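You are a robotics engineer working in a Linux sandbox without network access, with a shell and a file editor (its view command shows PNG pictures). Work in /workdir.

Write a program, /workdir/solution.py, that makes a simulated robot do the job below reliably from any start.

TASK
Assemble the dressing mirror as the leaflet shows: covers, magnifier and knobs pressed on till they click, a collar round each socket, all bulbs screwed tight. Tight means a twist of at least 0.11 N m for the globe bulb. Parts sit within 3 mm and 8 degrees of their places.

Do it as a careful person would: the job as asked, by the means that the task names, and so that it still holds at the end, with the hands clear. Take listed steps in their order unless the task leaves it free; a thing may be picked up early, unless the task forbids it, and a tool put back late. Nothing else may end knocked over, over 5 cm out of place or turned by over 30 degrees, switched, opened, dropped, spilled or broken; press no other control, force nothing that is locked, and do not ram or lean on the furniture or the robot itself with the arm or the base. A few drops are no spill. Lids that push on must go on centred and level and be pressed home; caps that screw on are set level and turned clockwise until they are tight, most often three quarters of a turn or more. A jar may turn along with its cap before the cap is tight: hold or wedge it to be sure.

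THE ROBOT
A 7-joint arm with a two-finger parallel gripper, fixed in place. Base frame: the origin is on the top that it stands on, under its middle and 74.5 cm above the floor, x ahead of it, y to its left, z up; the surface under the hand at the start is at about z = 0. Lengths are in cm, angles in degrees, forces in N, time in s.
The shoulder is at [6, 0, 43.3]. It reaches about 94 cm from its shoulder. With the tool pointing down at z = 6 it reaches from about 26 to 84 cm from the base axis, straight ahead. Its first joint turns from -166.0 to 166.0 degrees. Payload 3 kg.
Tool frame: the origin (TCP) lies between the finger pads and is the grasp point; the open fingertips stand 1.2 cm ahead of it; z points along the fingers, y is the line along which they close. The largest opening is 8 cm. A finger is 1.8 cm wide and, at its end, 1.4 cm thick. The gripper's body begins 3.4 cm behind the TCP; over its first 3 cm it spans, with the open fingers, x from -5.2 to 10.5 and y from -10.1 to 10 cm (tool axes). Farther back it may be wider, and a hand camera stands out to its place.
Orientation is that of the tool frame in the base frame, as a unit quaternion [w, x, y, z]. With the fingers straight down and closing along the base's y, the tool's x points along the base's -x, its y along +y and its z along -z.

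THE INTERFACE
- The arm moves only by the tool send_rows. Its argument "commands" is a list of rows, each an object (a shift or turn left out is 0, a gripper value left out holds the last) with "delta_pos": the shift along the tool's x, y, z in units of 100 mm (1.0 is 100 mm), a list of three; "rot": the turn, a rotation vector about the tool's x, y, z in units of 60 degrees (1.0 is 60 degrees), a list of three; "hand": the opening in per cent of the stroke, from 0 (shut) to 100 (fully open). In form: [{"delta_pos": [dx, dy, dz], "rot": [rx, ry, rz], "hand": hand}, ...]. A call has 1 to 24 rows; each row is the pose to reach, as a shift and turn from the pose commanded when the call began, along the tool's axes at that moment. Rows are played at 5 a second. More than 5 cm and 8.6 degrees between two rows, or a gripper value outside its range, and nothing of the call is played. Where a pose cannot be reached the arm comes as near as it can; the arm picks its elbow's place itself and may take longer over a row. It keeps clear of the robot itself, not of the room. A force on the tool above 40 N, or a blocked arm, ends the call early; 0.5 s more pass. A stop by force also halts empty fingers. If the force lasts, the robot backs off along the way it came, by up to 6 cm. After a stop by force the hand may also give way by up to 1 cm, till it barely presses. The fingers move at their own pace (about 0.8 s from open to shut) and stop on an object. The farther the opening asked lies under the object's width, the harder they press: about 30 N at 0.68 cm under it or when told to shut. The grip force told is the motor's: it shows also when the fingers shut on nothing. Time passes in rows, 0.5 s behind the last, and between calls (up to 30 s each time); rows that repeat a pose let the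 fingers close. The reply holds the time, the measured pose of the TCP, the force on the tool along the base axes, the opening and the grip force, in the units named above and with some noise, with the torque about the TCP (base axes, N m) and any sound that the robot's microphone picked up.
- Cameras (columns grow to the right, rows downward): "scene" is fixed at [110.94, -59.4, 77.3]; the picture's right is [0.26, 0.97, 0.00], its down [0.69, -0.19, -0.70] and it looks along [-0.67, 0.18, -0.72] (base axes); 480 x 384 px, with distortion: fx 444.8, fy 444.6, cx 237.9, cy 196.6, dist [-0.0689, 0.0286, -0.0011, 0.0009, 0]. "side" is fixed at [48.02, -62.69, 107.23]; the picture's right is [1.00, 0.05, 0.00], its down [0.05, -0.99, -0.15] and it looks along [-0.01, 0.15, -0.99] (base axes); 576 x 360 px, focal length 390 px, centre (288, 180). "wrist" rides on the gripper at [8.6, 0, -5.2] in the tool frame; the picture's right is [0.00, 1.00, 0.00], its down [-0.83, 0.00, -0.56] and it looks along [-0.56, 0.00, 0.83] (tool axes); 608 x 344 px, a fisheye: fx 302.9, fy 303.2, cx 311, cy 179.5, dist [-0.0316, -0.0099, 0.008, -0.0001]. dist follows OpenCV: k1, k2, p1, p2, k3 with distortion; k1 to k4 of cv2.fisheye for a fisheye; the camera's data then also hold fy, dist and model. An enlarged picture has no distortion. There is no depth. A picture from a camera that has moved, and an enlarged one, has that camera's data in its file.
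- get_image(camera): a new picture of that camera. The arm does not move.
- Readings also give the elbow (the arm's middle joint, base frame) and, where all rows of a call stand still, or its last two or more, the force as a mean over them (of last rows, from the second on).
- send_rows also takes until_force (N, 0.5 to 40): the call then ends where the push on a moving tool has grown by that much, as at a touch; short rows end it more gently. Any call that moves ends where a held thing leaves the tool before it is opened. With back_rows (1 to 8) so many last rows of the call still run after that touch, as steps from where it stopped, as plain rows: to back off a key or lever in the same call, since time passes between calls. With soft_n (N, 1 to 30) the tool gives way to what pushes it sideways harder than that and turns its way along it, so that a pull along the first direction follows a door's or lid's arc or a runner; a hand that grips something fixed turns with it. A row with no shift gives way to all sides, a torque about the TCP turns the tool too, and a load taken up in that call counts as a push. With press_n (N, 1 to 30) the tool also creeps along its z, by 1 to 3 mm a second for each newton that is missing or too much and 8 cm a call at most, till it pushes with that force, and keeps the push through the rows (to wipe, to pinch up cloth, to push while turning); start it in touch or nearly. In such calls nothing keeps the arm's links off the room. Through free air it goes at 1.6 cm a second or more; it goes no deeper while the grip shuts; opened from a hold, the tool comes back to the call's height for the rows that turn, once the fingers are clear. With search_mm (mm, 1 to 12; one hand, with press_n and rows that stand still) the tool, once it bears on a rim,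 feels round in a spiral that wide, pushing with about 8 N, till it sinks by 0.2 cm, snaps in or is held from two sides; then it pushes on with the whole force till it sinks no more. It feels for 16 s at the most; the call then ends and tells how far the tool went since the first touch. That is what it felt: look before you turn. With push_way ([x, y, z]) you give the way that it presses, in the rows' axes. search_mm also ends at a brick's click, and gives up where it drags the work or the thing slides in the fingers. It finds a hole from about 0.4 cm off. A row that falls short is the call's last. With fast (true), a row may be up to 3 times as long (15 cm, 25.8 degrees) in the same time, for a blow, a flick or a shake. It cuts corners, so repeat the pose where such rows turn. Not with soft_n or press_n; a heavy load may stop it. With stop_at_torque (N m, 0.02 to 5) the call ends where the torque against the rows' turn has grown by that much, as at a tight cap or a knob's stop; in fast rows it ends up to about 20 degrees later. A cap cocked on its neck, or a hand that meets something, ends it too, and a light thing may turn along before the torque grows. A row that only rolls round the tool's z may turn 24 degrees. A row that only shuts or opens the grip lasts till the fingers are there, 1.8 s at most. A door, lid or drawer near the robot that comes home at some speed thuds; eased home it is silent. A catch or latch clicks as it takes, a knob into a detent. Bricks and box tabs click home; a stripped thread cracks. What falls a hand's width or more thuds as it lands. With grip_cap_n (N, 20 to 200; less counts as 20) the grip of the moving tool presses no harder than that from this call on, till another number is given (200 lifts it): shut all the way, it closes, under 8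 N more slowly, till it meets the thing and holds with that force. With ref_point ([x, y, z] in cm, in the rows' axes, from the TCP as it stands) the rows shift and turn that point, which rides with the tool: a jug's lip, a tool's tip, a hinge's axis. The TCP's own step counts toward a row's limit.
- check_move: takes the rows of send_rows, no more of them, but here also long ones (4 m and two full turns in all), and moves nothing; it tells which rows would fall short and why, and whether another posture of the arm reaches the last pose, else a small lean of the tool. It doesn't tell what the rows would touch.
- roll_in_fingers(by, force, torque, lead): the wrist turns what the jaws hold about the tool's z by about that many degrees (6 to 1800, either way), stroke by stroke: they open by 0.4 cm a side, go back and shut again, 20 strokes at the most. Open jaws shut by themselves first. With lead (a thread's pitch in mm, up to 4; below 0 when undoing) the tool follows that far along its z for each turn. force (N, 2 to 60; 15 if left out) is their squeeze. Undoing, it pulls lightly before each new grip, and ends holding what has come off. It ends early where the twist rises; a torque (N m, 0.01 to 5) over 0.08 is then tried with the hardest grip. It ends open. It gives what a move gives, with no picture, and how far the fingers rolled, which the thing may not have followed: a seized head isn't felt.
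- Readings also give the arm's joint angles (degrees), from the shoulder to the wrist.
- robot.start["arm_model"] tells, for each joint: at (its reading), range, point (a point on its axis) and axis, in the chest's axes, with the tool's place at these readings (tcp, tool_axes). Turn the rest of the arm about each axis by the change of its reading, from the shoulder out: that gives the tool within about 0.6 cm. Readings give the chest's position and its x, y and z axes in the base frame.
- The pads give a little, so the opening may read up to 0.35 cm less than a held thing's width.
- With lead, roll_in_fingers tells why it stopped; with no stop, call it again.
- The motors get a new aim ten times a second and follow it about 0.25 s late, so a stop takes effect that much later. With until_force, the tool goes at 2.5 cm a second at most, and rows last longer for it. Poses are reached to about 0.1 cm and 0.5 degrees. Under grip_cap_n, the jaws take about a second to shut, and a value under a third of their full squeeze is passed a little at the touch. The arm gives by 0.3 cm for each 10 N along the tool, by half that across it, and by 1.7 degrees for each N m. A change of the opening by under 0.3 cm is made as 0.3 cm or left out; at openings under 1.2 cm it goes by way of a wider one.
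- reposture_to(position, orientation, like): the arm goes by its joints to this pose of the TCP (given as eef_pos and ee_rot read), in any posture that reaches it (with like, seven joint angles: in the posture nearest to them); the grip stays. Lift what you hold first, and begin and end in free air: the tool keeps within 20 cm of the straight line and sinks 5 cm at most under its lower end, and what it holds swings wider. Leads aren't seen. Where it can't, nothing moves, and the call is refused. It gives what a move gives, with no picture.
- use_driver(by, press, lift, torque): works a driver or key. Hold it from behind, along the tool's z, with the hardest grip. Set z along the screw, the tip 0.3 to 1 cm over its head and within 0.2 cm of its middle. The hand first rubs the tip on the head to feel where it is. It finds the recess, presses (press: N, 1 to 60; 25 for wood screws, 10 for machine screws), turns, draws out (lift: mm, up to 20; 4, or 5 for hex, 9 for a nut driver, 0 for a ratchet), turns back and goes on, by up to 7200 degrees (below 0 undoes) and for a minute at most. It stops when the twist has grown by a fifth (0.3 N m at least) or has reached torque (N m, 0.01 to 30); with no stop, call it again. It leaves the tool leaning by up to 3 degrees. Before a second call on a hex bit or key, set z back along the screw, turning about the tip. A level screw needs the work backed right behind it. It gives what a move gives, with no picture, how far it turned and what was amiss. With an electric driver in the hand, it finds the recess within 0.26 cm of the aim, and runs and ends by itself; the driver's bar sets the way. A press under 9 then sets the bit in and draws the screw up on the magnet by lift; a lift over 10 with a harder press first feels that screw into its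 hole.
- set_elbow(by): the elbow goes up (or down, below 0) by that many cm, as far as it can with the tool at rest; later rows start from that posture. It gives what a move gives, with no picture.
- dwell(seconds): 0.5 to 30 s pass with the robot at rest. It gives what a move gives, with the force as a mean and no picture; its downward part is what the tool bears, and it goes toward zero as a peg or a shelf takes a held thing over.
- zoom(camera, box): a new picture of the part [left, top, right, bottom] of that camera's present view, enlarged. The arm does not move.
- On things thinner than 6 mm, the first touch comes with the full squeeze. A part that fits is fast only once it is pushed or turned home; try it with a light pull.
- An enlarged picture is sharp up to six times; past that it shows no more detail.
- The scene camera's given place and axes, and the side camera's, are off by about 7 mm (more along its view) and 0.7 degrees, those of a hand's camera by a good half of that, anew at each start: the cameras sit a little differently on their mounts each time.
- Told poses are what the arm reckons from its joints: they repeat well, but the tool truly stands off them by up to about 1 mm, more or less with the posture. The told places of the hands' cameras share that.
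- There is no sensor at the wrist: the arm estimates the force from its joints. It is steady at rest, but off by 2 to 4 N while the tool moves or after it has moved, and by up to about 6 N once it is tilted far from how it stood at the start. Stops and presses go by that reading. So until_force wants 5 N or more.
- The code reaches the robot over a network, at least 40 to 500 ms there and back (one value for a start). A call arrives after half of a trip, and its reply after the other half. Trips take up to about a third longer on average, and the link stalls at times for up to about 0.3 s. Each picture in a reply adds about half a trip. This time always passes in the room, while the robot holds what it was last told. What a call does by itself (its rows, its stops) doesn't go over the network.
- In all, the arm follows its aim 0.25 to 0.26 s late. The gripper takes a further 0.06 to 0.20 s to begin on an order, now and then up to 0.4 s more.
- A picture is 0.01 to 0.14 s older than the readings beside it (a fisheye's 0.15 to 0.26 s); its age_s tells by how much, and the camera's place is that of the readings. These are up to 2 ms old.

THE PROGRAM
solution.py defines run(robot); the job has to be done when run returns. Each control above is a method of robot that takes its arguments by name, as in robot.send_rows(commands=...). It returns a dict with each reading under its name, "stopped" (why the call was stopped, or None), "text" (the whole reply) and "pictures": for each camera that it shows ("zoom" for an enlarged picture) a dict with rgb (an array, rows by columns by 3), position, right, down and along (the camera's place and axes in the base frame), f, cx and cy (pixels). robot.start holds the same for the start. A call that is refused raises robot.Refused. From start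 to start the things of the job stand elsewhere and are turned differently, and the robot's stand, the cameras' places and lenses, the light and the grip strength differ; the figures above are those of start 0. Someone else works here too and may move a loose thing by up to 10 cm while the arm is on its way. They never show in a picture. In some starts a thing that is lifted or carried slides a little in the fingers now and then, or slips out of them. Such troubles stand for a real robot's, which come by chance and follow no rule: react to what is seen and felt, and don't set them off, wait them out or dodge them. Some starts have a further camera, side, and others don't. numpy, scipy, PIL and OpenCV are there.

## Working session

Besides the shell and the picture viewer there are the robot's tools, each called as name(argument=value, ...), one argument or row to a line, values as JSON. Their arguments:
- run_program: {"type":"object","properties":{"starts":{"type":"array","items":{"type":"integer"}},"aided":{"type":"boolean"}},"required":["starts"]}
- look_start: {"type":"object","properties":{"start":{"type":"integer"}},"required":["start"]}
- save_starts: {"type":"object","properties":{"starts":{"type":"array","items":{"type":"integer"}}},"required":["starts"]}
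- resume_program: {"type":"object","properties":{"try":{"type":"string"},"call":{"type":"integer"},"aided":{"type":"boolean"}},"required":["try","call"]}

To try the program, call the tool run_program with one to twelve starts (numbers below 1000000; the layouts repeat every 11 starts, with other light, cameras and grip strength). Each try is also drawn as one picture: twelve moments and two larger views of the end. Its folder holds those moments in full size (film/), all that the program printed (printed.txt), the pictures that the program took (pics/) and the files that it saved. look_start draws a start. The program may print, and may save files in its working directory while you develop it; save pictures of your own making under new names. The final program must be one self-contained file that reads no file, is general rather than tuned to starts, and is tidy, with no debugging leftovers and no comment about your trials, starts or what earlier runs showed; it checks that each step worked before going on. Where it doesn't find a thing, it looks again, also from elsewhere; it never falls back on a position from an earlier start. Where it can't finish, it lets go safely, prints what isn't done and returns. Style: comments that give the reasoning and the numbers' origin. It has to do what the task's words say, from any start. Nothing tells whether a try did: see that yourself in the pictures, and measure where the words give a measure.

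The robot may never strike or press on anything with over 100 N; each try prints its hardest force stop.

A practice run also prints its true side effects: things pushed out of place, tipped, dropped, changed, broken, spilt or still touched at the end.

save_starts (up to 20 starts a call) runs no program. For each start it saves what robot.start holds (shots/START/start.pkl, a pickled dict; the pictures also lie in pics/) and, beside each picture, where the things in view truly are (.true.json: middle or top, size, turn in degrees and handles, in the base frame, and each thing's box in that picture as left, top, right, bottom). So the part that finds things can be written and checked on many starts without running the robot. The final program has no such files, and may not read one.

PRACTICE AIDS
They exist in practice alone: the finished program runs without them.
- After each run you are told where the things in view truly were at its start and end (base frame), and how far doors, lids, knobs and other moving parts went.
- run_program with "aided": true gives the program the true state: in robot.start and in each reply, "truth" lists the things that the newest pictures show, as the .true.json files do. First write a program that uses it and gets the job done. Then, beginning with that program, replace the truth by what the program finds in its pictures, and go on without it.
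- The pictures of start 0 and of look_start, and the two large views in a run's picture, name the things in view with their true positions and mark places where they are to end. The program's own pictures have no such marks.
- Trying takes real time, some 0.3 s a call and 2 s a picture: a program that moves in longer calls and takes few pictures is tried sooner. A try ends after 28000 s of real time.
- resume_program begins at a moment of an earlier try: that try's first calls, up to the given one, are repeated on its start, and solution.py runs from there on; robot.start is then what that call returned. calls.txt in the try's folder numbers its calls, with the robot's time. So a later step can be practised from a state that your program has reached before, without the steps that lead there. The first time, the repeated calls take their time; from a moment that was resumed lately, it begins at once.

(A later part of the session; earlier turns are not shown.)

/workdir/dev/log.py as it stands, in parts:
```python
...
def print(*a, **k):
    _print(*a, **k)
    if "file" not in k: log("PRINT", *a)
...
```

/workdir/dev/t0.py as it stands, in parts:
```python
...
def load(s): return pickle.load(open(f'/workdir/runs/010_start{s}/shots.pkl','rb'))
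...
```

run_program(
  starts=[22,23,24,25,26,27,28,29,30,31,32],
)

```text
start 22: the program ran to its end; ended at 1123 s after 443 calls; force stops 0; side effects: none; picture: runs/025_start22/film.png
truly, at the start (base frame, cm): dressing mirror frame middle [43.2, -38.5, 2.3], turned 0.0 degrees; socket collar middle [8.5, -36.3, 1.6], turned 0.0 degrees; socket collar middle [16.0, -36.3, 1.6], turned 0.0 degrees; socket collar middle [23.5, -36.3, 1.6], turned 0.0 degrees; socket collar middle [8.5, -29.7, 1.6], turned 0.0 degrees; socket collar middle [16.0, -29.7, 1.6], turned 0.0 degrees; socket collar middle [23.5, -29.7, 1.6], turned 0.0 degrees; globe bulb middle [65.4, -45.9, 4.5], turned -13.0 degrees; globe bulb middle [75.2, -48.1, 4.5], turned -13.0 degrees; globe bulb middle [67.2, -38.1, 4.5], turned -13.0 degrees; globe bulb middle [76.9, -40.3, 4.5], turned -13.0 degrees; globe bulb middle [68.9, -30.3, 4.5], turned -13.0 degrees; globe bulb middle [78.7, -32.5, 4.5], turned -13.0 degrees; dimmer knob middle [7.0, -42.7, 1.6], turned 0.0 degrees; dimmer knob middle [12.5, -42.7, 1.6], turned 0.0 degrees; screw cover middle [9.0, -48.0, 1.4], turned 0.0 degrees
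truly, at the end (base frame, cm): dressing mirror frame middle [43.1, -38.4, 2.3], turned 1.0 degrees; socket collar middle [32.6, -38.6, 3.6], turned 0.0 degrees; socket collar middle [53.6, -30.6, 3.6], turned 1.0 degrees; socket collar middle [53.8, -46.2, 3.6], turned 0.0 degrees; socket collar middle [32.5, -30.8, 3.6], turned 0.0 degrees; socket collar middle [32.7, -46.4, 3.6], turned 0.0 degrees; socket collar middle [53.6, -38.3, 3.6], turned -5.0 degrees; globe bulb middle [32.7, -46.4, 6.5], turned -12.0 degrees; globe bulb middle [53.7, -46.1, 6.5], turned 25.0 degrees; globe bulb middle [32.6, -38.6, 6.5], turned -11.0 degrees; globe bulb middle [53.6, -38.3, 6.5], turned 21.0 degrees; globe bulb middle [32.5, -30.8, 6.5], turned -9.0 degrees; globe bulb middle [53.5, -30.5, 6.5], turned 14.0 degrees; dimmer knob middle [49.0, -47.0, 3.6], turned 0.0 degrees; dimmer knob middle [37.4, -47.1, 3.6], turned 0.0 degrees; screw cover middle [48.0, -29.8, 3.8], turned 0.0 degrees
Trying again: the arm was stopped on its way.
The mirror is assembled.
real 1557

start 23: the program ran to its end; ended at 1146 s after 446 calls; force stops 0; side effects: none; picture: runs/025_start23/film.png
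truly, at the start (base frame, cm): dressing mirror frame middle [39.9, -40.2, 2.3], turned -3.0 degrees; socket collar middle [3.3, -39.0, 1.6], turned 0.0 degrees; socket collar middle [10.8, -38.9, 1.6], turned 0.0 degrees; socket collar middle [18.3, -38.9, 1.6], turned 0.0 degrees; socket collar middle [3.3, -32.4, 1.6], turned 0.0 degrees; socket collar middle [10.8, -32.3, 1.6], turned 0.0 degrees; socket collar middle [18.3, -32.3, 1.6], turned 0.0 degrees; globe bulb middle [66.6, -46.5, 4.5], turned -12.0 degrees; globe bulb middle [76.4, -48.5, 4.5], turned -12.0 degrees; globe bulb middle [68.2, -38.6, 4.5], turned -12.0 degrees; globe bulb middle [78.0, -40.6, 4.5], turned -12.0 degrees; globe bulb middle [69.8, -30.8, 4.5], turned -12.0 degrees; globe bulb middle [79.6, -32.8, 4.5], turned -12.0 degrees; dimmer knob middle [1.8, -45.4, 1.6], turned 0.0 degrees; dimmer knob middle [7.3, -45.4, 1.6], turned 0.0 degrees; screw cover middle [3.9, -50.7, 1.4], turned 0.0 degrees
truly, at the end (base frame, cm): dressing mirror frame middle [39.6, -40.1, 2.3], turned -3.0 degrees; socket collar middle [29.2, -39.7, 3.6], turned 0.0 degrees; socket collar middle [50.5, -32.9, 3.6], turned 0.0 degrees; socket collar middle [49.8, -48.5, 3.6], turned 1.0 degrees; socket collar middle [29.5, -32.0, 3.6], turned 1.0 degrees; socket collar middle [28.8, -47.5, 3.6], turned 1.0 degrees; socket collar middle [50.1, -40.7, 3.6], turned 1.0 degrees; globe bulb middle [28.8, -47.5, 6.5], turned -11.0 degrees; globe bulb middle [49.8, -48.4, 6.5], turned 23.0 degrees; globe bulb middle [29.1, -39.7, 6.5], turned -11.0 degrees; globe bulb middle [50.1, -40.6, 6.5], turned 14.0 degrees; globe bulb middle [29.5, -31.9, 6.5], turned -11.0 degrees; globe bulb middle [50.5, -32.8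, 6.5], turned 12.0 degrees; dimmer knob middle [45.0, -49.0, 3.6], turned 0.0 degrees; dimmer knob middle [33.4, -48.5, 3.6], turned 1.0 degrees; screw cover middle [45.0, -31.8, 3.8], turned 2.0 degrees
Trying again: the cover is not where it was seen.
The mirror is assembled.
real 1604

start 24: the program ran to its end; ended at 1085 s after 445 calls; force stops 0; side effects: none; picture: runs/025_start24/film.png
truly, at the start (base frame, cm): dressing mirror frame middle [38.9, -40.3, 2.3], turned 0.0 degrees; socket collar middle [3.5, -36.3, 1.6], turned 0.0 degrees; socket collar middle [11.0, -36.3, 1.6], turned 0.0 degrees; socket collar middle [18.5, -36.3, 1.6], turned 0.0 degrees; socket collar middle [3.5, -29.7, 1.6], turned 0.0 degrees; socket collar middle [11.0, -29.7, 1.6], turned 0.0 degrees; socket collar middle [18.5, -29.7, 1.6], turned 0.0 degrees; globe bulb middle [66.3, -45.4, 4.5], turned -9.0 degrees; globe bulb middle [76.2, -47.0, 4.5], turned -9.0 degrees; globe bulb middle [67.6, -37.5, 4.5], turned -9.0 degrees; globe bulb middle [77.5, -39.1, 4.5], turned -9.0 degrees; globe bulb middle [68.9, -29.6, 4.5], turned -9.0 degrees; globe bulb middle [78.8, -31.2, 4.5], turned -9.0 degrees; dimmer knob middle [2.0, -42.7, 1.6], turned 0.0 degrees; dimmer knob middle [7.5, -42.7, 1.6], turned 0.0 degrees; screw cover middle [4.0, -48.0, 1.4], turned 0.0 degrees
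truly, at the end (base frame, cm): dressing mirror frame middle [38.8, -40.4, 2.3], turned 0.0 degrees; socket collar middle [28.3, -40.3, 3.6], turned 0.0 degrees; socket collar middle [49.4, -32.6, 3.6], turned 0.0 degrees; socket collar middle [49.4, -48.3, 3.6], turned 0.0 degrees; socket collar middle [28.3, -32.4, 3.6], turned 0.0 degrees; socket collar middle [28.3, -48.1, 3.6], turned 0.0 degrees; socket collar middle [49.3, -40.4, 3.6], turned 0.0 degrees; globe bulb middle [28.3, -48.1, 6.5], turned -9.0 degrees; globe bulb middle [49.3, -48.2, 6.5], turned 29.0 degrees; globe bulb middle [28.3, -40.3, 6.5], turned -9.0 degrees; globe bulb middle [49.3, -40.4, 6.5], turned 23.0 degrees; globe bulb middle [28.4, -32.5, 6.5], turned -9.0 degrees; globe bulb middle [49.4, -32.6, 6.5], turned 17.0 degrees; dimmer knob middle [44.6, -49.0, 3.6], turned 0.0 degrees; dimmer knob middle [33.0, -48.9, 3.6], turned 0.0 degrees; screw cover middle [43.9, -31.8, 3.8], turned 0.0 degrees
Trying again: the cover is not where it was seen.
The mirror is assembled.
real 1559

start 25: the program ran to its end; ended at 1205 s after 428 calls; force stops 0; side effects: none; picture: runs/025_start25/film.png
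truly, at the start (base frame, cm): dressing mirror frame middle [51.0, 18.9, 2.3], turned 48.0 degrees; socket collar middle [31.0, -11.4, 1.6], turned 43.0 degrees; socket collar middle [36.5, -6.3, 1.6], turned 43.0 degrees; socket collar middle [42.0, -1.2, 1.6], turned 43.0 degrees; socket collar middle [26.5, -6.6, 1.6], turned 43.0 degrees; socket collar middle [32.0, -1.5, 1.6], turned 43.0 degrees; socket collar middle [37.5, 3.6, 1.6], turned 43.0 degrees; globe bulb middle [75.3, 24.3, 4.5], turned 47.0 degrees; globe bulb middle [82.1, 31.7, 4.5], turned 47.0 degrees; globe bulb middle [69.4, 29.8, 4.5], turned 47.0 degrees; globe bulb middle [76.2, 37.1, 4.5], turned 47.0 degrees; globe bulb middle [63.5, 35.2, 4.5], turned 47.0 degrees; globe bulb middle [70.3, 42.5, 4.5], turned 47.0 degrees; dimmer knob middle [34.3, -17.2, 1.6], turned 43.0 degrees; dimmer knob middle [38.3, -13.4, 1.6], turned 43.0 degrees; screw cover middle [39.3, -19.7, 1.4], turned 43.0 degrees
truly, at the end (base frame, cm): dressing mirror frame middle [51.1, 18.3, 2.3], turned 48.0 degrees; socket collar middle [38.3, 15.6, 3.6], turned 42.0 degrees; socket collar middle [50.0, 5.2, 3.6], turned 43.0 degrees; socket collar middle [58.0, 26.2, 3.6], turned 40.0 degrees; socket collar middle [44.2, 10.4, 3.6], turned 109.0 degrees; socket collar middle [52.3, 31.3, 3.6], turned 94.0 degrees; socket collar middle [63.9, 20.9, 3.6], turned 42.0 degrees; globe bulb middle [49.9, 5.2, 6.5], turned 48.0 degrees; globe bulb middle [63.9, 20.9, 6.5], turned 76.0 degrees; globe bulb middle [44.1, 10.4, 6.5], turned 50.0 degrees; globe bulb middle [58.1, 26.1, 6.5], turned 70.0 degrees; globe bulb middle [38.3, 15.6, 6.5], turned 50.0 degrees; globe bulb middle [52.3, 31.3, 6.5], turned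 49.0 degrees; dimmer knob middle [61.3, 16.9, 3.6], turned 41.0 degrees; dimmer knob middle [53.6, 8.2, 3.6], turned 40.0 degrees; screw cover middle [48.0, 27.7, 3.8], turned 35.0 degrees
The mirror is assembled.
real 1660

start 26: the program ran to its end; ended at 1121 s after 453 calls; force stops 0; side effects: none; picture: runs/025_start26/film.png
truly, at the start (base frame, cm): dressing mirror frame middle [34.4, 43.8, 2.3], turned 89.0 degrees; socket collar middle [31.3, 8.5, 1.6], turned 90.0 degrees; socket collar middle [31.3, 16.0, 1.6], turned 90.0 degrees; socket collar middle [31.3, 23.5, 1.6], turned 90.0 degrees; socket collar middle [24.7, 8.5, 1.6], turned 90.0 degrees; socket collar middle [24.7, 16.0, 1.6], turned 90.0 degrees; socket collar middle [24.7, 23.5, 1.6], turned 90.0 degrees; globe bulb middle [44.0, 64.2, 4.5], turned 83.0 degrees; globe bulb middle [45.3, 74.1, 4.5], turned 83.0 degrees; globe bulb middle [36.1, 65.2, 4.5], turned 83.0 degrees; globe bulb middle [37.3, 75.1, 4.5], turned 83.0 degrees; globe bulb middle [28.1, 66.2, 4.5], turned 83.0 degrees; globe bulb middle [29.4, 76.1, 4.5], turned 83.0 degrees; dimmer knob middle [37.7, 7.0, 1.6], turned 90.0 degrees; dimmer knob middle [37.7, 12.5, 1.6], turned 90.0 degrees; screw cover middle [43.0, 9.0, 1.4], turned 90.0 degrees
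truly, at the end (base frame, cm): dressing mirror frame middle [34.2, 43.6, 2.3], turned 89.0 degrees; socket collar middle [34.0, 33.1, 3.6], turned 90.0 degrees; socket collar middle [26.5, 54.2, 3.6], turned 90.0 degrees; socket collar middle [42.1, 54.0, 3.6], turned 90.0 degrees; socket collar middle [26.2, 33.3, 3.6], turned 155.0 degrees; socket collar middle [41.8, 33.1, 3.6], turned 138.0 degrees; socket collar middle [34.4, 54.0, 3.6], turned -18.0 degrees; globe bulb middle [41.8, 33.0, 6.5], turned 81.0 degrees; globe bulb middle [42.1, 54.0, 6.5], turned 113.0 degrees; globe bulb middle [34.0, 33.1, 6.5], turned 83.0 degrees; globe bulb middle [34.3, 54.1, 6.5], turned 108.0 degrees; globe bulb middle [26.2, 33.2, 6.5], turned 85.0 degrees; globe bulb middle [26.6, 54.2, 6.5], turned 101.0 degrees; dimmer knob middle [42.9, 49.3, 3.6], turned 90.0 degrees; dimmer knob middle [42.7, 37.7, 3.6], turned 90.0 degrees; screw cover middle [25.7, 48.8, 3.8], turned 91.0 degrees
Trying again: the magnifier is not where it was seen.
Trying again: the arm was stopped on its way.
The mirror is assembled.
real 1586

start 27: the program ran to its end; ended at 1259 s after 445 calls; force stops 0; side effects: none; picture: runs/025_start27/film.png
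truly, at the start (base frame, cm): dressing mirror frame middle [44.9, -38.5, 2.3], turned 2.0 degrees; socket collar middle [8.3, -37.8, 1.6], turned 3.0 degrees; socket collar middle [15.8, -37.5, 1.6], turned 3.0 degrees; socket collar middle [23.3, -37.2, 1.6], turned 3.0 degrees; socket collar middle [8.0, -31.2, 1.6], turned 3.0 degrees; socket collar middle [15.5, -30.9, 1.6], turned 3.0 degrees; socket collar middle [23.0, -30.6, 1.6], turned 3.0 degrees; globe bulb middle [66.7, -47.6, 4.5], turned 3.0 degrees; globe bulb middle [76.7, -47.0, 4.5], turned 3.0 degrees; globe bulb middle [66.2, -39.6, 4.5], turned 3.0 degrees; globe bulb middle [76.2, -39.0, 4.5], turned 3.0 degrees; globe bulb middle [65.8, -31.6, 4.5], turned 3.0 degrees; globe bulb middle [75.8, -31.0, 4.5], turned 3.0 degrees; dimmer knob middle [7.1, -44.3, 1.6], turned 3.0 degrees; dimmer knob middle [12.6, -44.0, 1.6], turned 3.0 degrees; screw cover middle [9.3, -49.5, 1.4], turned 3.0 degrees
truly, at the end (base frame, cm): dressing mirror frame middle [44.8, -38.5, 2.3], turned 2.0 degrees; socket collar middle [34.3, -38.9, 3.6], turned 3.0 degrees; socket collar middle [54.8, -30.2, 3.6], turned 3.0 degrees; socket collar middle [55.6, -45.8, 3.6], turned 3.0 degrees; socket collar middle [34.0, -31.2, 3.6], turned 3.0 degrees; socket collar middle [34.6, -46.7, 3.6], turned 3.0 degrees; socket collar middle [55.3, -38.0, 3.6], turned 3.0 degrees; globe bulb middle [54.9, -30.2, 6.5], turned 8.0 degrees; globe bulb middle [55.6, -45.8, 6.5], turned 42.0 degrees; globe bulb middle [34.3, -38.9, 6.5], turned 4.0 degrees; globe bulb middle [55.3, -38.0, 6.5], turned 36.0 degrees; globe bulb middle [34.0, -31.1, 6.5], turned 5.0 degrees; globe bulb middle [34.6, -46.7, 6.5], turned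 5.0 degrees; dimmer knob middle [50.9, -46.8, 3.6], turned 3.0 degrees; dimmer knob middle [39.3, -47.3, 3.6], turned 3.0 degrees; screw cover middle [49.4, -29.7, 3.8], turned 2.0 degrees
Trying again: the magnifier is not in the fingers.
The mirror is assembled.
real 1683

start 28: the program ran to its end; ended at 1196 s after 444 calls; force stops 0; side effects: none; picture: runs/025_start28/film.png
truly, at the start (base frame, cm): dressing mirror frame middle [44.6, -33.3, 2.3], turned 6.0 degrees; socket collar middle [8.5, -31.3, 1.6], turned 0.0 degrees; socket collar middle [16.0, -31.3, 1.6], turned 0.0 degrees; socket collar middle [23.5, -31.3, 1.6], turned 0.0 degrees; socket collar middle [8.5, -24.7, 1.6], turned 0.0 degrees; socket collar middle [16.0, -24.7, 1.6], turned 0.0 degrees; socket collar middle [23.5, -24.7, 1.6], turned 0.0 degrees; globe bulb middle [71.8, -43.7, 4.5], turned 12.0 degrees; globe bulb middle [81.6, -41.7, 4.5], turned 12.0 degrees; globe bulb middle [70.2, -35.8, 4.5], turned 12.0 degrees; globe bulb middle [80.0, -33.9, 4.5], turned 12.0 degrees; globe bulb middle [68.6, -28.0, 4.5], turned 12.0 degrees; globe bulb middle [78.4, -26.0, 4.5], turned 12.0 degrees; dimmer knob middle [7.0, -37.7, 1.6], turned 0.0 degrees; dimmer knob middle [12.5, -37.7, 1.6], turned 0.0 degrees; screw cover middle [9.0, -43.0, 1.4], turned 0.0 degrees
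truly, at the end (base frame, cm): dressing mirror frame middle [44.6, -33.5, 2.3], turned 6.0 degrees; socket collar middle [34.2, -34.6, 3.6], turned 0.0 degrees; socket collar middle [54.3, -24.7, 3.6], turned 0.0 degrees; socket collar middle [55.9, -40.3, 3.6], turned 0.0 degrees; socket collar middle [33.4, -26.8, 3.6], turned 90.0 degrees; socket collar middle [34.9, -42.3, 3.6], turned 0.0 degrees; socket collar middle [55.1, -32.5, 3.6], turned 0.0 degrees; globe bulb middle [54.3, -24.7, 6.5], turned 54.0 degrees; globe bulb middle [55.8, -40.2, 6.5], turned 47.0 degrees; globe bulb middle [34.1, -34.5, 6.5], turned 13.0 degrees; globe bulb middle [55.0, -32.4, 6.5], turned 45.0 degrees; globe bulb middle [33.4, -26.7, 6.5], turned 13.0 degrees; globe bulb middle [34.9, -42.2, 6.5], turned 13.0 degrees; dimmer knob middle [51.2, -41.5, 3.6], turned -1.0 degrees; dimmer knob middle [39.6, -42.6, 3.6], turned 0.0 degrees; screw cover middle [48.7, -24.4, 3.8], turned -3.0 degrees
The mirror is assembled.
real 1669

start 29: the program ran to its end; ended at 1083 s after 444 calls; force stops 0; side effects: none; picture: runs/025_start29/film.png
truly, at the start (base frame, cm): dressing mirror frame middle [40.0, -39.6, 2.3], turned -8.0 degrees; socket collar middle [3.5, -36.3, 1.6], turned 0.0 degrees; socket collar middle [11.0, -36.3, 1.6], turned 0.0 degrees; socket collar middle [18.5, -36.3, 1.6], turned 0.0 degrees; socket collar middle [3.5, -29.7, 1.6], turned 0.0 degrees; socket collar middle [11.0, -29.7, 1.6], turned 0.0 degrees; socket collar middle [18.5, -29.7, 1.6], turned 0.0 degrees; globe bulb middle [66.2, -50.8, 4.5], turned 4.0 degrees; globe bulb middle [76.1, -50.0, 4.5], turned 4.0 degrees; globe bulb middle [65.6, -42.8,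 4.5], turned 4.0 degrees; globe bulb middle [75.5, -42.0, 4.5], turned 4.0 degrees; globe bulb middle [65.0, -34.8, 4.5], turned 4.0 degrees; globe bulb middle [74.9, -34.0, 4.5], turned 4.0 degrees; dimmer knob middle [2.0, -42.7, 1.6], turned 0.0 degrees; dimmer knob middle [7.5, -42.7, 1.6], turned 0.0 degrees; screw cover middle [4.0, -48.0, 1.4], turned 0.0 degrees
truly, at the end (base frame, cm): dressing mirror frame middle [39.9, -39.8, 2.3], turned -9.0 degrees; socket collar middle [29.5, -38.3, 3.6], turned 1.0 degrees; socket collar middle [51.4, -33.8, 3.6], turned 0.0 degrees; socket collar middle [49.0, -49.2, 3.6], turned 1.0 degrees; socket collar middle [30.7, -30.6, 3.6], turned 0.0 degrees; socket collar middle [28.3, -45.9, 3.6], turned 0.0 degrees; socket collar middle [50.1, -41.5, 3.6], turned 1.0 degrees; globe bulb middle [51.4, -33.7, 6.5], turned 38.0 degrees; globe bulb middle [49.0, -49.1, 6.5], turned 33.0 degrees; globe bulb middle [29.5, -38.2, 6.5], turned 4.0 degrees; globe bulb middle [50.2, -41.4, 6.5], turned 29.0 degrees; globe bulb middle [30.7, -30.5, 6.5], turned 4.0 degrees; globe bulb middle [28.3, -45.9, 6.5], turned 4.0 degrees; dimmer knob middle [44.3, -49.2, 3.6], turned 0.0 degrees; dimmer knob middle [32.8, -47.4, 3.6], turned 1.0 degrees; screw cover middle [46.1, -32.1, 3.8], turned 1.0 degrees
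The mirror is assembled.
real 1594

start 30: the program ran to its end; ended at 1101 s after 1109 calls; force stops 0; side effects: none; picture: runs/025_start30/film.png
truly, at the start (base frame, cm): dressing mirror frame middle [38.6, -38.1, 2.3], turned -2.0 degrees; socket collar middle [3.5, -36.3, 1.6], turned 0.0 degrees; socket collar middle [11.0, -36.3, 1.6], turned 0.0 degrees; socket collar middle [18.5, -36.3, 1.6], turned 0.0 degrees; socket collar middle [3.5, -29.7, 1.6], turned 0.0 degrees; socket collar middle [11.0, -29.7, 1.6], turned 0.0 degrees; socket collar middle [18.5, -29.7, 1.6], turned 0.0 degrees; globe bulb middle [68.2, -48.7, 4.5], turned 3.0 degrees; globe bulb middle [78.2, -48.2, 4.5], turned 3.0 degrees; globe bulb middle [67.8, -40.7, 4.5], turned 3.0 degrees; globe bulb middle [77.8, -40.2, 4.5], turned 3.0 degrees; globe bulb middle [67.4, -32.7, 4.5], turned 3.0 degrees; globe bulb middle [77.4, -32.3, 4.5], turned 3.0 degrees; dimmer knob middle [2.0, -42.7, 1.6], turned 0.0 degrees; dimmer knob middle [7.5, -42.7, 1.6], turned 0.0 degrees; screw cover middle [4.0, -48.0, 1.4], turned 0.0 degrees
truly, at the end (base frame, cm): dressing mirror frame middle [38.5, -38.1, 2.3], turned -2.0 degrees; socket collar middle [28.0, -37.9, 3.6], turned 0.0 degrees; socket collar middle [49.2, -30.6, 3.6], turned 0.0 degrees; socket collar middle [48.8, -46.2, 3.6], turned 0.0 degrees; socket collar middle [28.1, -30.1, 3.6], turned 0.0 degrees; socket collar middle [27.8, -45.7, 3.6], turned 0.0 degrees; socket collar middle [48.9, -38.5, 3.6], turned 0.0 degrees; globe bulb middle [49.2, -30.6, 6.5], turned 42.0 degrees; globe bulb middle [78.2, -48.2, 4.5], turned 3.0 degrees; globe bulb middle [28.0, -37.8, 6.5], turned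 4.0 degrees; globe bulb middle [49.0, -38.4, 6.5], turned 32.0 degrees; globe bulb middle [28.2, -30.0, 6.5], turned 5.0 degrees; globe bulb middle [27.8, -45.6, 6.5], turned 27.0 degrees; dimmer knob middle [44.0, -46.9, 3.6], turned 1.0 degrees; dimmer knob middle [32.4, -46.5, 3.6], turned 0.0 degrees; screw cover middle [43.7, -29.6, 3.8], turned 0.0 degrees
Trying again: the fingers cannot get at the bulb.
Trying again: the fingers cannot get at the bulb.
Trying again: the fingers cannot get at the bulb.
Trying again: the fingers cannot get at the bulb.
Trying again: the fingers cannot get at the bulb.
Trying again: the fingers cannot get at the bulb.
Trying again: the fingers cannot get at the bulb.
Trying again: the fingers cannot get at the bulb.
Trying again: the fingers cannot get at the bulb.
Trying again: the fingers cannot get at the bulb.
Trying again: the fingers cannot get at the bulb.
Stopped: the fingers cannot get at the bulb.
Not fitted: 1 x bulb
real 1643

start 31: the program ran to its end; ended at 1211 s after 460 calls; force stops 0; side effects: none; picture: runs/025_start31/film.png
truly, at the start (base frame, cm): dressing mirror frame middle [43.8, -31.1, 2.3], turned 4.0 degrees; socket collar middle [8.5, -31.3, 1.6], turned 0.0 degrees; socket collar middle [16.0, -31.3, 1.6], turned 0.0 degrees; socket collar middle [23.5, -31.3, 1.6], turned 0.0 degrees; socket collar middle [8.5, -24.7, 1.6], turned 0.0 degrees; socket collar middle [16.0, -24.7, 1.6], turned 0.0 degrees; socket collar middle [23.5, -24.7, 1.6], turned 0.0 degrees; globe bulb middle [68.2, -45.8, 4.5], turned -3.0 degrees; globe bulb middle [78.2, -46.4, 4.5], turned -3.0 degrees; globe bulb middle [68.7, -37.8, 4.5], turned -3.0 degrees; globe bulb middle [78.6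, -38.4, 4.5], turned -3.0 degrees; globe bulb middle [69.1, -29.8, 4.5], turned -3.0 degrees; globe bulb middle [79.1, -30.5, 4.5], turned -3.0 degrees; dimmer knob middle [7.0, -37.7, 1.6], turned 0.0 degrees; dimmer knob middle [12.5, -37.7, 1.6], turned 0.0 degrees; screw cover middle [9.0, -43.0, 1.4], turned 0.0 degrees
truly, at the end (base frame, cm): dressing mirror frame middle [43.7, -31.0, 2.3], turned 4.0 degrees; socket collar middle [33.2, -31.8, 3.6], turned 1.0 degrees; socket collar middle [53.6, -22.5, 3.6], turned 0.0 degrees; socket collar middle [54.7, -38.1, 3.6], turned 0.0 degrees; socket collar middle [32.7, -24.0, 3.6], turned 88.0 degrees; socket collar middle [33.8, -39.6, 3.6], turned 0.0 degrees; socket collar middle [54.2, -30.3, 3.6], turned 0.0 degrees; globe bulb middle [33.8, -39.5, 6.5], turned -2.0 degrees; globe bulb middle [54.7, -38.0, 6.5], turned 18.0 degrees; globe bulb middle [33.2, -31.7, 6.5], turned -3.0 degrees; globe bulb middle [54.2, -30.3, 6.5], turned 31.0 degrees; globe bulb middle [32.7, -24.0, 6.5], turned -4.0 degrees; globe bulb middle [53.6, -22.5, 6.5], turned 26.0 degrees; dimmer knob middle [50.1, -39.2, 3.6], turned 0.0 degrees; dimmer knob middle [38.5, -40.0, 3.6], turned 0.0 degrees; screw cover middle [48.1, -22.1, 3.8], turned 0.0 degrees
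Trying again: the collar is not where it was seen.
The mirror is assembled.
real 1640

start 32: the program ran to its end; ended at 1159 s after 424 calls; force stops 0; side effects: none; picture: runs/025_start32/film.png
truly, at the start (base frame, cm): dressing mirror frame middle [39.9, -40.4, 2.3], turned -5.0 degrees; socket collar middle [3.5, -36.3, 1.6], turned 0.0 degrees; socket collar middle [11.0, -36.3, 1.6], turned 0.0 degrees; socket collar middle [18.5, -36.3, 1.6], turned 0.0 degrees; socket collar middle [3.5, -29.7, 1.6], turned 0.0 degrees; socket collar middle [11.0, -29.7, 1.6], turned 0.0 degrees; socket collar middle [18.5, -29.7, 1.6], turned 0.0 degrees; globe bulb middle [66.4, -49.0, 4.5], turned 6.0 degrees; globe bulb middle [76.3, -47.9, 4.5], turned 6.0 degrees; globe bulb middle [65.5, -41.0, 4.5], turned 6.0 degrees; globe bulb middle [75.4, -39.9, 4.5], turned 6.0 degrees; globe bulb middle [64.6, -33.0, 4.5], turned 6.0 degrees; globe bulb middle [74.6, -32.0, 4.5], turned 6.0 degrees; dimmer knob middle [2.0, -42.7, 1.6], turned 0.0 degrees; dimmer knob middle [7.5, -42.7, 1.6], turned 0.0 degrees; screw cover middle [4.0, -48.0, 1.4], turned 0.0 degrees
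truly, at the end (base frame, cm): dressing mirror frame middle [39.8, -40.3, 2.3], turned -5.0 degrees; socket collar middle [29.3, -39.3, 3.6], turned 0.0 degrees; socket collar middle [51.0, -33.5, 3.6], turned 0.0 degrees; socket collar middle [49.6, -49.1, 3.6], turned 0.0 degrees; socket collar middle [30.0, -31.6, 3.6], turned 0.0 degrees; socket collar middle [28.6, -47.0, 3.6], turned 0.0 degrees; socket collar middle [50.2, -41.4, 3.6], turned 0.0 degrees; globe bulb middle [50.9, -33.5, 6.5], turned 9.0 degrees; globe bulb middle [49.5, -49.1, 6.5], turned 38.0 degrees; globe bulb middle [29.3, -39.3, 6.5], turned 7.0 degrees; globe bulb middle [50.2, -41.3, 6.5], turned 33.0 degrees; globe bulb middle [30.0, -31.5, 6.5], turned 6.0 degrees; globe bulb middle [28.6, -47.1, 6.5], turned 7.0 degrees; dimmer knob middle [44.7, -49.4, 3.6], turned 0.0 degrees; dimmer knob middle [33.2, -48.3, 3.6], turned 1.0 degrees; screw cover middle [45.5, -32.2, 3.8], turned 2.0 degrees
The mirror is assembled.
real 1602
```

```bash
cd /workdir && L=runs/025_start30/log.txt; grep -E "held|lined" $L | tail -6 | sed -E 's/seat pose.*joints//' | cut -c1-110; n=$(grep -n "PLAN bulb.*NONE" $L | head -1 | cut -d: -f1); sed -n "$((n-22)),$((n+1))p" $L | sed -E 's/would fall short: //; s/ +/ /g' | cut -c1-135 | awk 'NR%2==0'; grep "close bulb" $L | tail -2
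```

```text
 609.4 #324 held [ 1.45 -0.    5.03] joints [-21.  66.  -4.  71.   7.  29.  -4.]
 619.3 #330 lined (-10.5, -7.8, 2.8) turn 0 lean 15.0  [-90.  32.  23. 136.  15.   8. -84.]
 719.8 #348 held [ 1.43 -0.    5.05] joints [-45.  67.   9.  68. -14.  31.   7.]
 728.0 #354 lined (10.5, 7.8, 2.8) turn 0 lean 15.0  [-63.  35.  20. 134. -25.   1. -21.]
 840.6 #377 held [2.36 0.   4.89] joints [-28.  72.  -2.  63.   5.  21.  -2.]
 849.4 #383 lined (10.5, 0.0, 2.8) turn 0 lean 25.0  [-76.  42.  31. 129.   5.  -2. -59.]
 934.9 #399 check: row 18, 20 (row 18: the arm is stretched; short by 2.6 cm and 0.0 degrees; no clear posture 
 934.9 #401 check: row 16, 18 (row 16: the arm is stretched; short by 3.0 cm and 0.0 degrees; no clear posture 
 934.9 #403 check: row 18, 19, 20, 21 (row 18: the arm is stretched; short by 4.0 cm and 5.0 degrees; no clear 
 934.9 #405 check: row 17, 18, 19, 20 (row 17: the arm is stretched; short by 0.5 cm and 1.0 degrees; no clear 
 934.9 #407 check: row 15, 16, 17, 18 (row 15: the arm is stretched; short by 0.6 cm and 1.0 degrees; no clear 
 934.9 #409 check: row 19, 20, 21 (row 19: the arm is stretched; short by 1.7 cm and 0.0 degrees; no clear post
 934.9 #411 check: row 17, 18, 19, 20 (row 17: the arm is stretched; short by 3.8 cm and 4.0 degrees; no clear 
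 934.9 #413 check: row 15, 16, 17, 18 (row 15: the arm is stretched; short by 4.0 cm and 5.0 degrees; no clear 
 934.9 #415 check: row 18, 19, 20, 21 (row 18: the arm is stretched; short by 0.6 cm and 1.0 degrees; no clear 
 934.9 #417 check: row 18, 19, 20 (row 18: the arm is stretched; short by 1.1 cm and 0.0 degrees; no clear post
 934.9 #419 check: row 16, 17, 18 (row 16: the arm is stretched; short by 1.6 cm and 0.0 degrees; no clear post
 943.6 #421 close bulb [ 78.21 -48.3 0.8 ] 0.45 moved [-0.04 0.01 0. ]
1082.9 #1021 close bulb [ 78.21 -48.3    0.8 ] 0.45 moved [-0.03  0.    0.  ]
1096.8 #1081 close bulb [ 78.2  -48.29   0.8 ] 0.45 moved [-0.01  0.01  0.  ]
```

```bash
cd /workdir && for s in 22 26; do L=runs/025_start$s/log.txt; n=$(grep -n "stopped on its way" $L | head -1 | cut -d: -f1); sed -n "$((n-3)),$((n+1))p" $L | sed -E 's/ +/ /g' | cut -c1-260; echo; done; for s in 22 23 24 25 26 27 28 29 31 32; do grep "PLAN bulb" runs/025_start$s/log.txt | tail -1 | cut -c12-60; done; grep -h "LOW ELBOW" runs/025_*/log.txt | wc -l
```

```text
 252.4 #181 send {'grip_cap_n': 40} p [ 23.46 -29.75 2.45] F [-1.5 -1.3 -0.8] w 3.51 ff 39.0 
 254.0 #182 held [0. 0. 1.65] joints [-60. 33. 3. 157. 8. -10. -66.]
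 256.5 #184 send {} p [ 44. -37.74 8.38] F [-0.6 -0.9 -0.6] w 0.0 ff 30.3 stopped in row 9: the held thing left the tool; the commanded pose is now the measured one 
 256.5 #184 PRINT Trying again: the arm was stopped on its way.
 261.6 #192 survey [ 44.01 -37.73] bul76 bul72 bul61 bul49 bul48 bul47 col69 col69 col61 col59 col66^?

 265.4 #193 send {'grip_cap_n': 40} p [24.72 23.41 2.41] F [ 0.4 -0.6 -0.8] w 3.53 ff 28.5 
 267.0 #194 held [-0.05 -0. 1.61] joints [ 52. 33. 0. 164. 0. -17. -128.]
 269.1 #196 send {} p [30.4 35.15 7.72] F [-0.5 -0.8 -1.8] w 0.0 ff 19.8 stopped in row 8: the held thing left the tool; the commanded pose is now the measured one 
 269.1 #196 PRINT Trying again: the arm was stopped on its way.
 275.3 #204 survey [30.36 35.11] bul72 bul66 bul64 bul44 bul43 bul40 col65 col62 col61 col50 col65^?

 PLAN bulb r 84.2 lean 25 turn -35 grip 25 [2.32 
 PLAN bulb r 85.4 lean 33 turn -32 grip 33 [3.   
 PLAN bulb r 84.5 lean 33 turn -34 grip 33 [3.   
 PLAN bulb r 82.6 lean 25 turn -26 grip 25 [2.32 
 PLAN bulb r 83.9 lean 25 turn -27 grip 25 [2.32 
 PLAN bulb r 84.9 lean 33 turn -36 grip 33 [3.   
 PLAN bulb r 86.4 lean 33 turn -35 grip 33 [3.   
 PLAN bulb r 86.2 lean 33 turn -27 grip 33 [3.   
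 PLAN bulb r 86.0 lean 33 turn -37 grip 33 [3.   
 PLAN bulb r 85.3 lean 33 turn -29 grip 33 [3.   
0
```

```bash
cd /workdir && L=runs/025_start30/log.txt; n=$(grep -n "PLAN bulb.*NONE" $L | sed -n 2p | cut -d: -f1); sed -n "$((n-30)),$((n))p" $L | grep check | sed -E 's/.*would fall short: //; s/ +/ /g; s/the arm is stretched; //' | cut -c1-90 | tail -22; for r in 014_start19 010_start8 009_start8; do [ -f runs/$r/log.txt ] && grep -i -E "lean|held" runs/$r/log.txt | tail -3 | cut -c1-190; done; python3 - <<'E'
import pickle,numpy as np
s=pickle.load(open('/workdir/shots/8/start.pkl','rb')); m=s['arm_model']
print(s['chest position'])
print(str(m)[:1300])
E
```

```text
row 11, 12, 13, 14 (row 11: short by 0.7 cm and 1.0 degrees; no clear 
row 11, 13 (row 11: short by 2.7 cm and 0.0 degrees; no clear posture 
row 9, 11 (row 9: short by 3.0 cm and 0.0 degrees; no clear posture re
row 12, 14 (row 12: short by 3.0 cm and 0.0 degrees; no clear posture 
row 10, 11, 12, 13 (row 10: short by 3.8 cm and 5.0 degrees; no clear 
row 8, 9, 10, 11 (row 8: short by 3.9 cm and 5.0 degrees; no clear pos
row 11, 12, 13, 14 (row 11: short by 3.9 cm and 5.0 degrees; no clear 
row 10, 11, 12, 13 (row 10: short by 0.4 cm and 1.0 degrees; no clear 
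row 8, 9, 10, 11 (row 8: short by 0.7 cm and 1.0 degrees; no clear pos
row 11, 12, 13, 14 (row 11: short by 0.7 cm and 1.0 degrees; no clear 
row 11, 12, 13 (row 11: short by 1.1 cm and 0.0 degrees; no clear post
row 9, 10, 11 (row 9: short by 1.5 cm and 0.0 degrees; no clear postur
row 12, 13, 14 (row 12: short by 1.7 cm and 0.0 degrees; no clear post
row 10, 11, 12, 13 (row 10: short by 3.8 cm and 5.0 degrees; no clear 
row 8, 9, 10, 11 (row 8: short by 3.9 cm and 5.0 degrees; no clear pos
row 11, 12, 13, 14 (row 11: short by 3.9 cm and 5.0 degrees; no clear 
row 10, 11, 12, 13 (row 10: short by 0.4 cm and 1.0 degrees; no clear 
row 8, 9, 10, 11 (row 8: short by 0.7 cm and 1.0 degrees; no clear pos
row 11, 12, 13, 14 (row 11: short by 0.7 cm and 1.0 degrees; no clear 
row 11, 12, 13 (row 11: short by 1.1 cm and 0.0 degrees; no clear post
row 9, 10, 11 (row 9: short by 1.5 cm and 0.0 degrees; no clear postur
row 12, 13, 14 (row 12: short by 1.7 cm and 0.0 degrees; no clear post
1084.7 #369 PLAN bulb r 86.8 lean 40.0 turn -392
1108.8 #375 held [ 3.43 -0.    4.57] joints [ 130.  -93. -142.   38.  -65.   20.   25.]
1119.9 #381 lined (10.5, -7.8, 2.8) turn 0 lean 36.1 seat pose [ 48.45 -45.98   8.32] off [-0.01  0.02] joints [  72.  -71. -131.  112.  -70.   10.  -18.]
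[0.0, -0.0, 43.3]
{'at': [-44.2, -14.24, -0.24, 150.46, -0.03, 43.79, -44.33], 'range': [[-164.0, 164.0], [-99.0, 99.0], [-164.0, 164.0], [6.0, 174.0], [-164.0, 164.0], [-33.0, 179.0], [-209.0, 119.0]], 'point': [[6.0, 0.0, 0.0], [6.0, 0.0, 0.0], [0.43, 5.42, 30.63], [6.13, -0.18, 32.66], [29.38, -22.93, 10.65], [29.38, -22.93, 10.65], [35.67, -29.09, -0.06]], 'axis': [[0.0, 0.0, 1.0], [0.6972, 0.7169, 0.0], [-0.1764, 0.1715, 0.9693], [0.7001, 0.7141, 0.001], [0.4946, -0.4839, -0.722], [0.6998, 0.7143, 0.0007], [0.0004, 0.0006, -1.0]], 'slides': [False, False, False, False, False, False, False], 'tcp': [35.67, -29.08, -10.06], 'tool_axes': [[-1.0, 0.0014, -0.0004], [0.0014, 1.0, 0.0006], [0.0004, 0.0006, -1.0]]}
```

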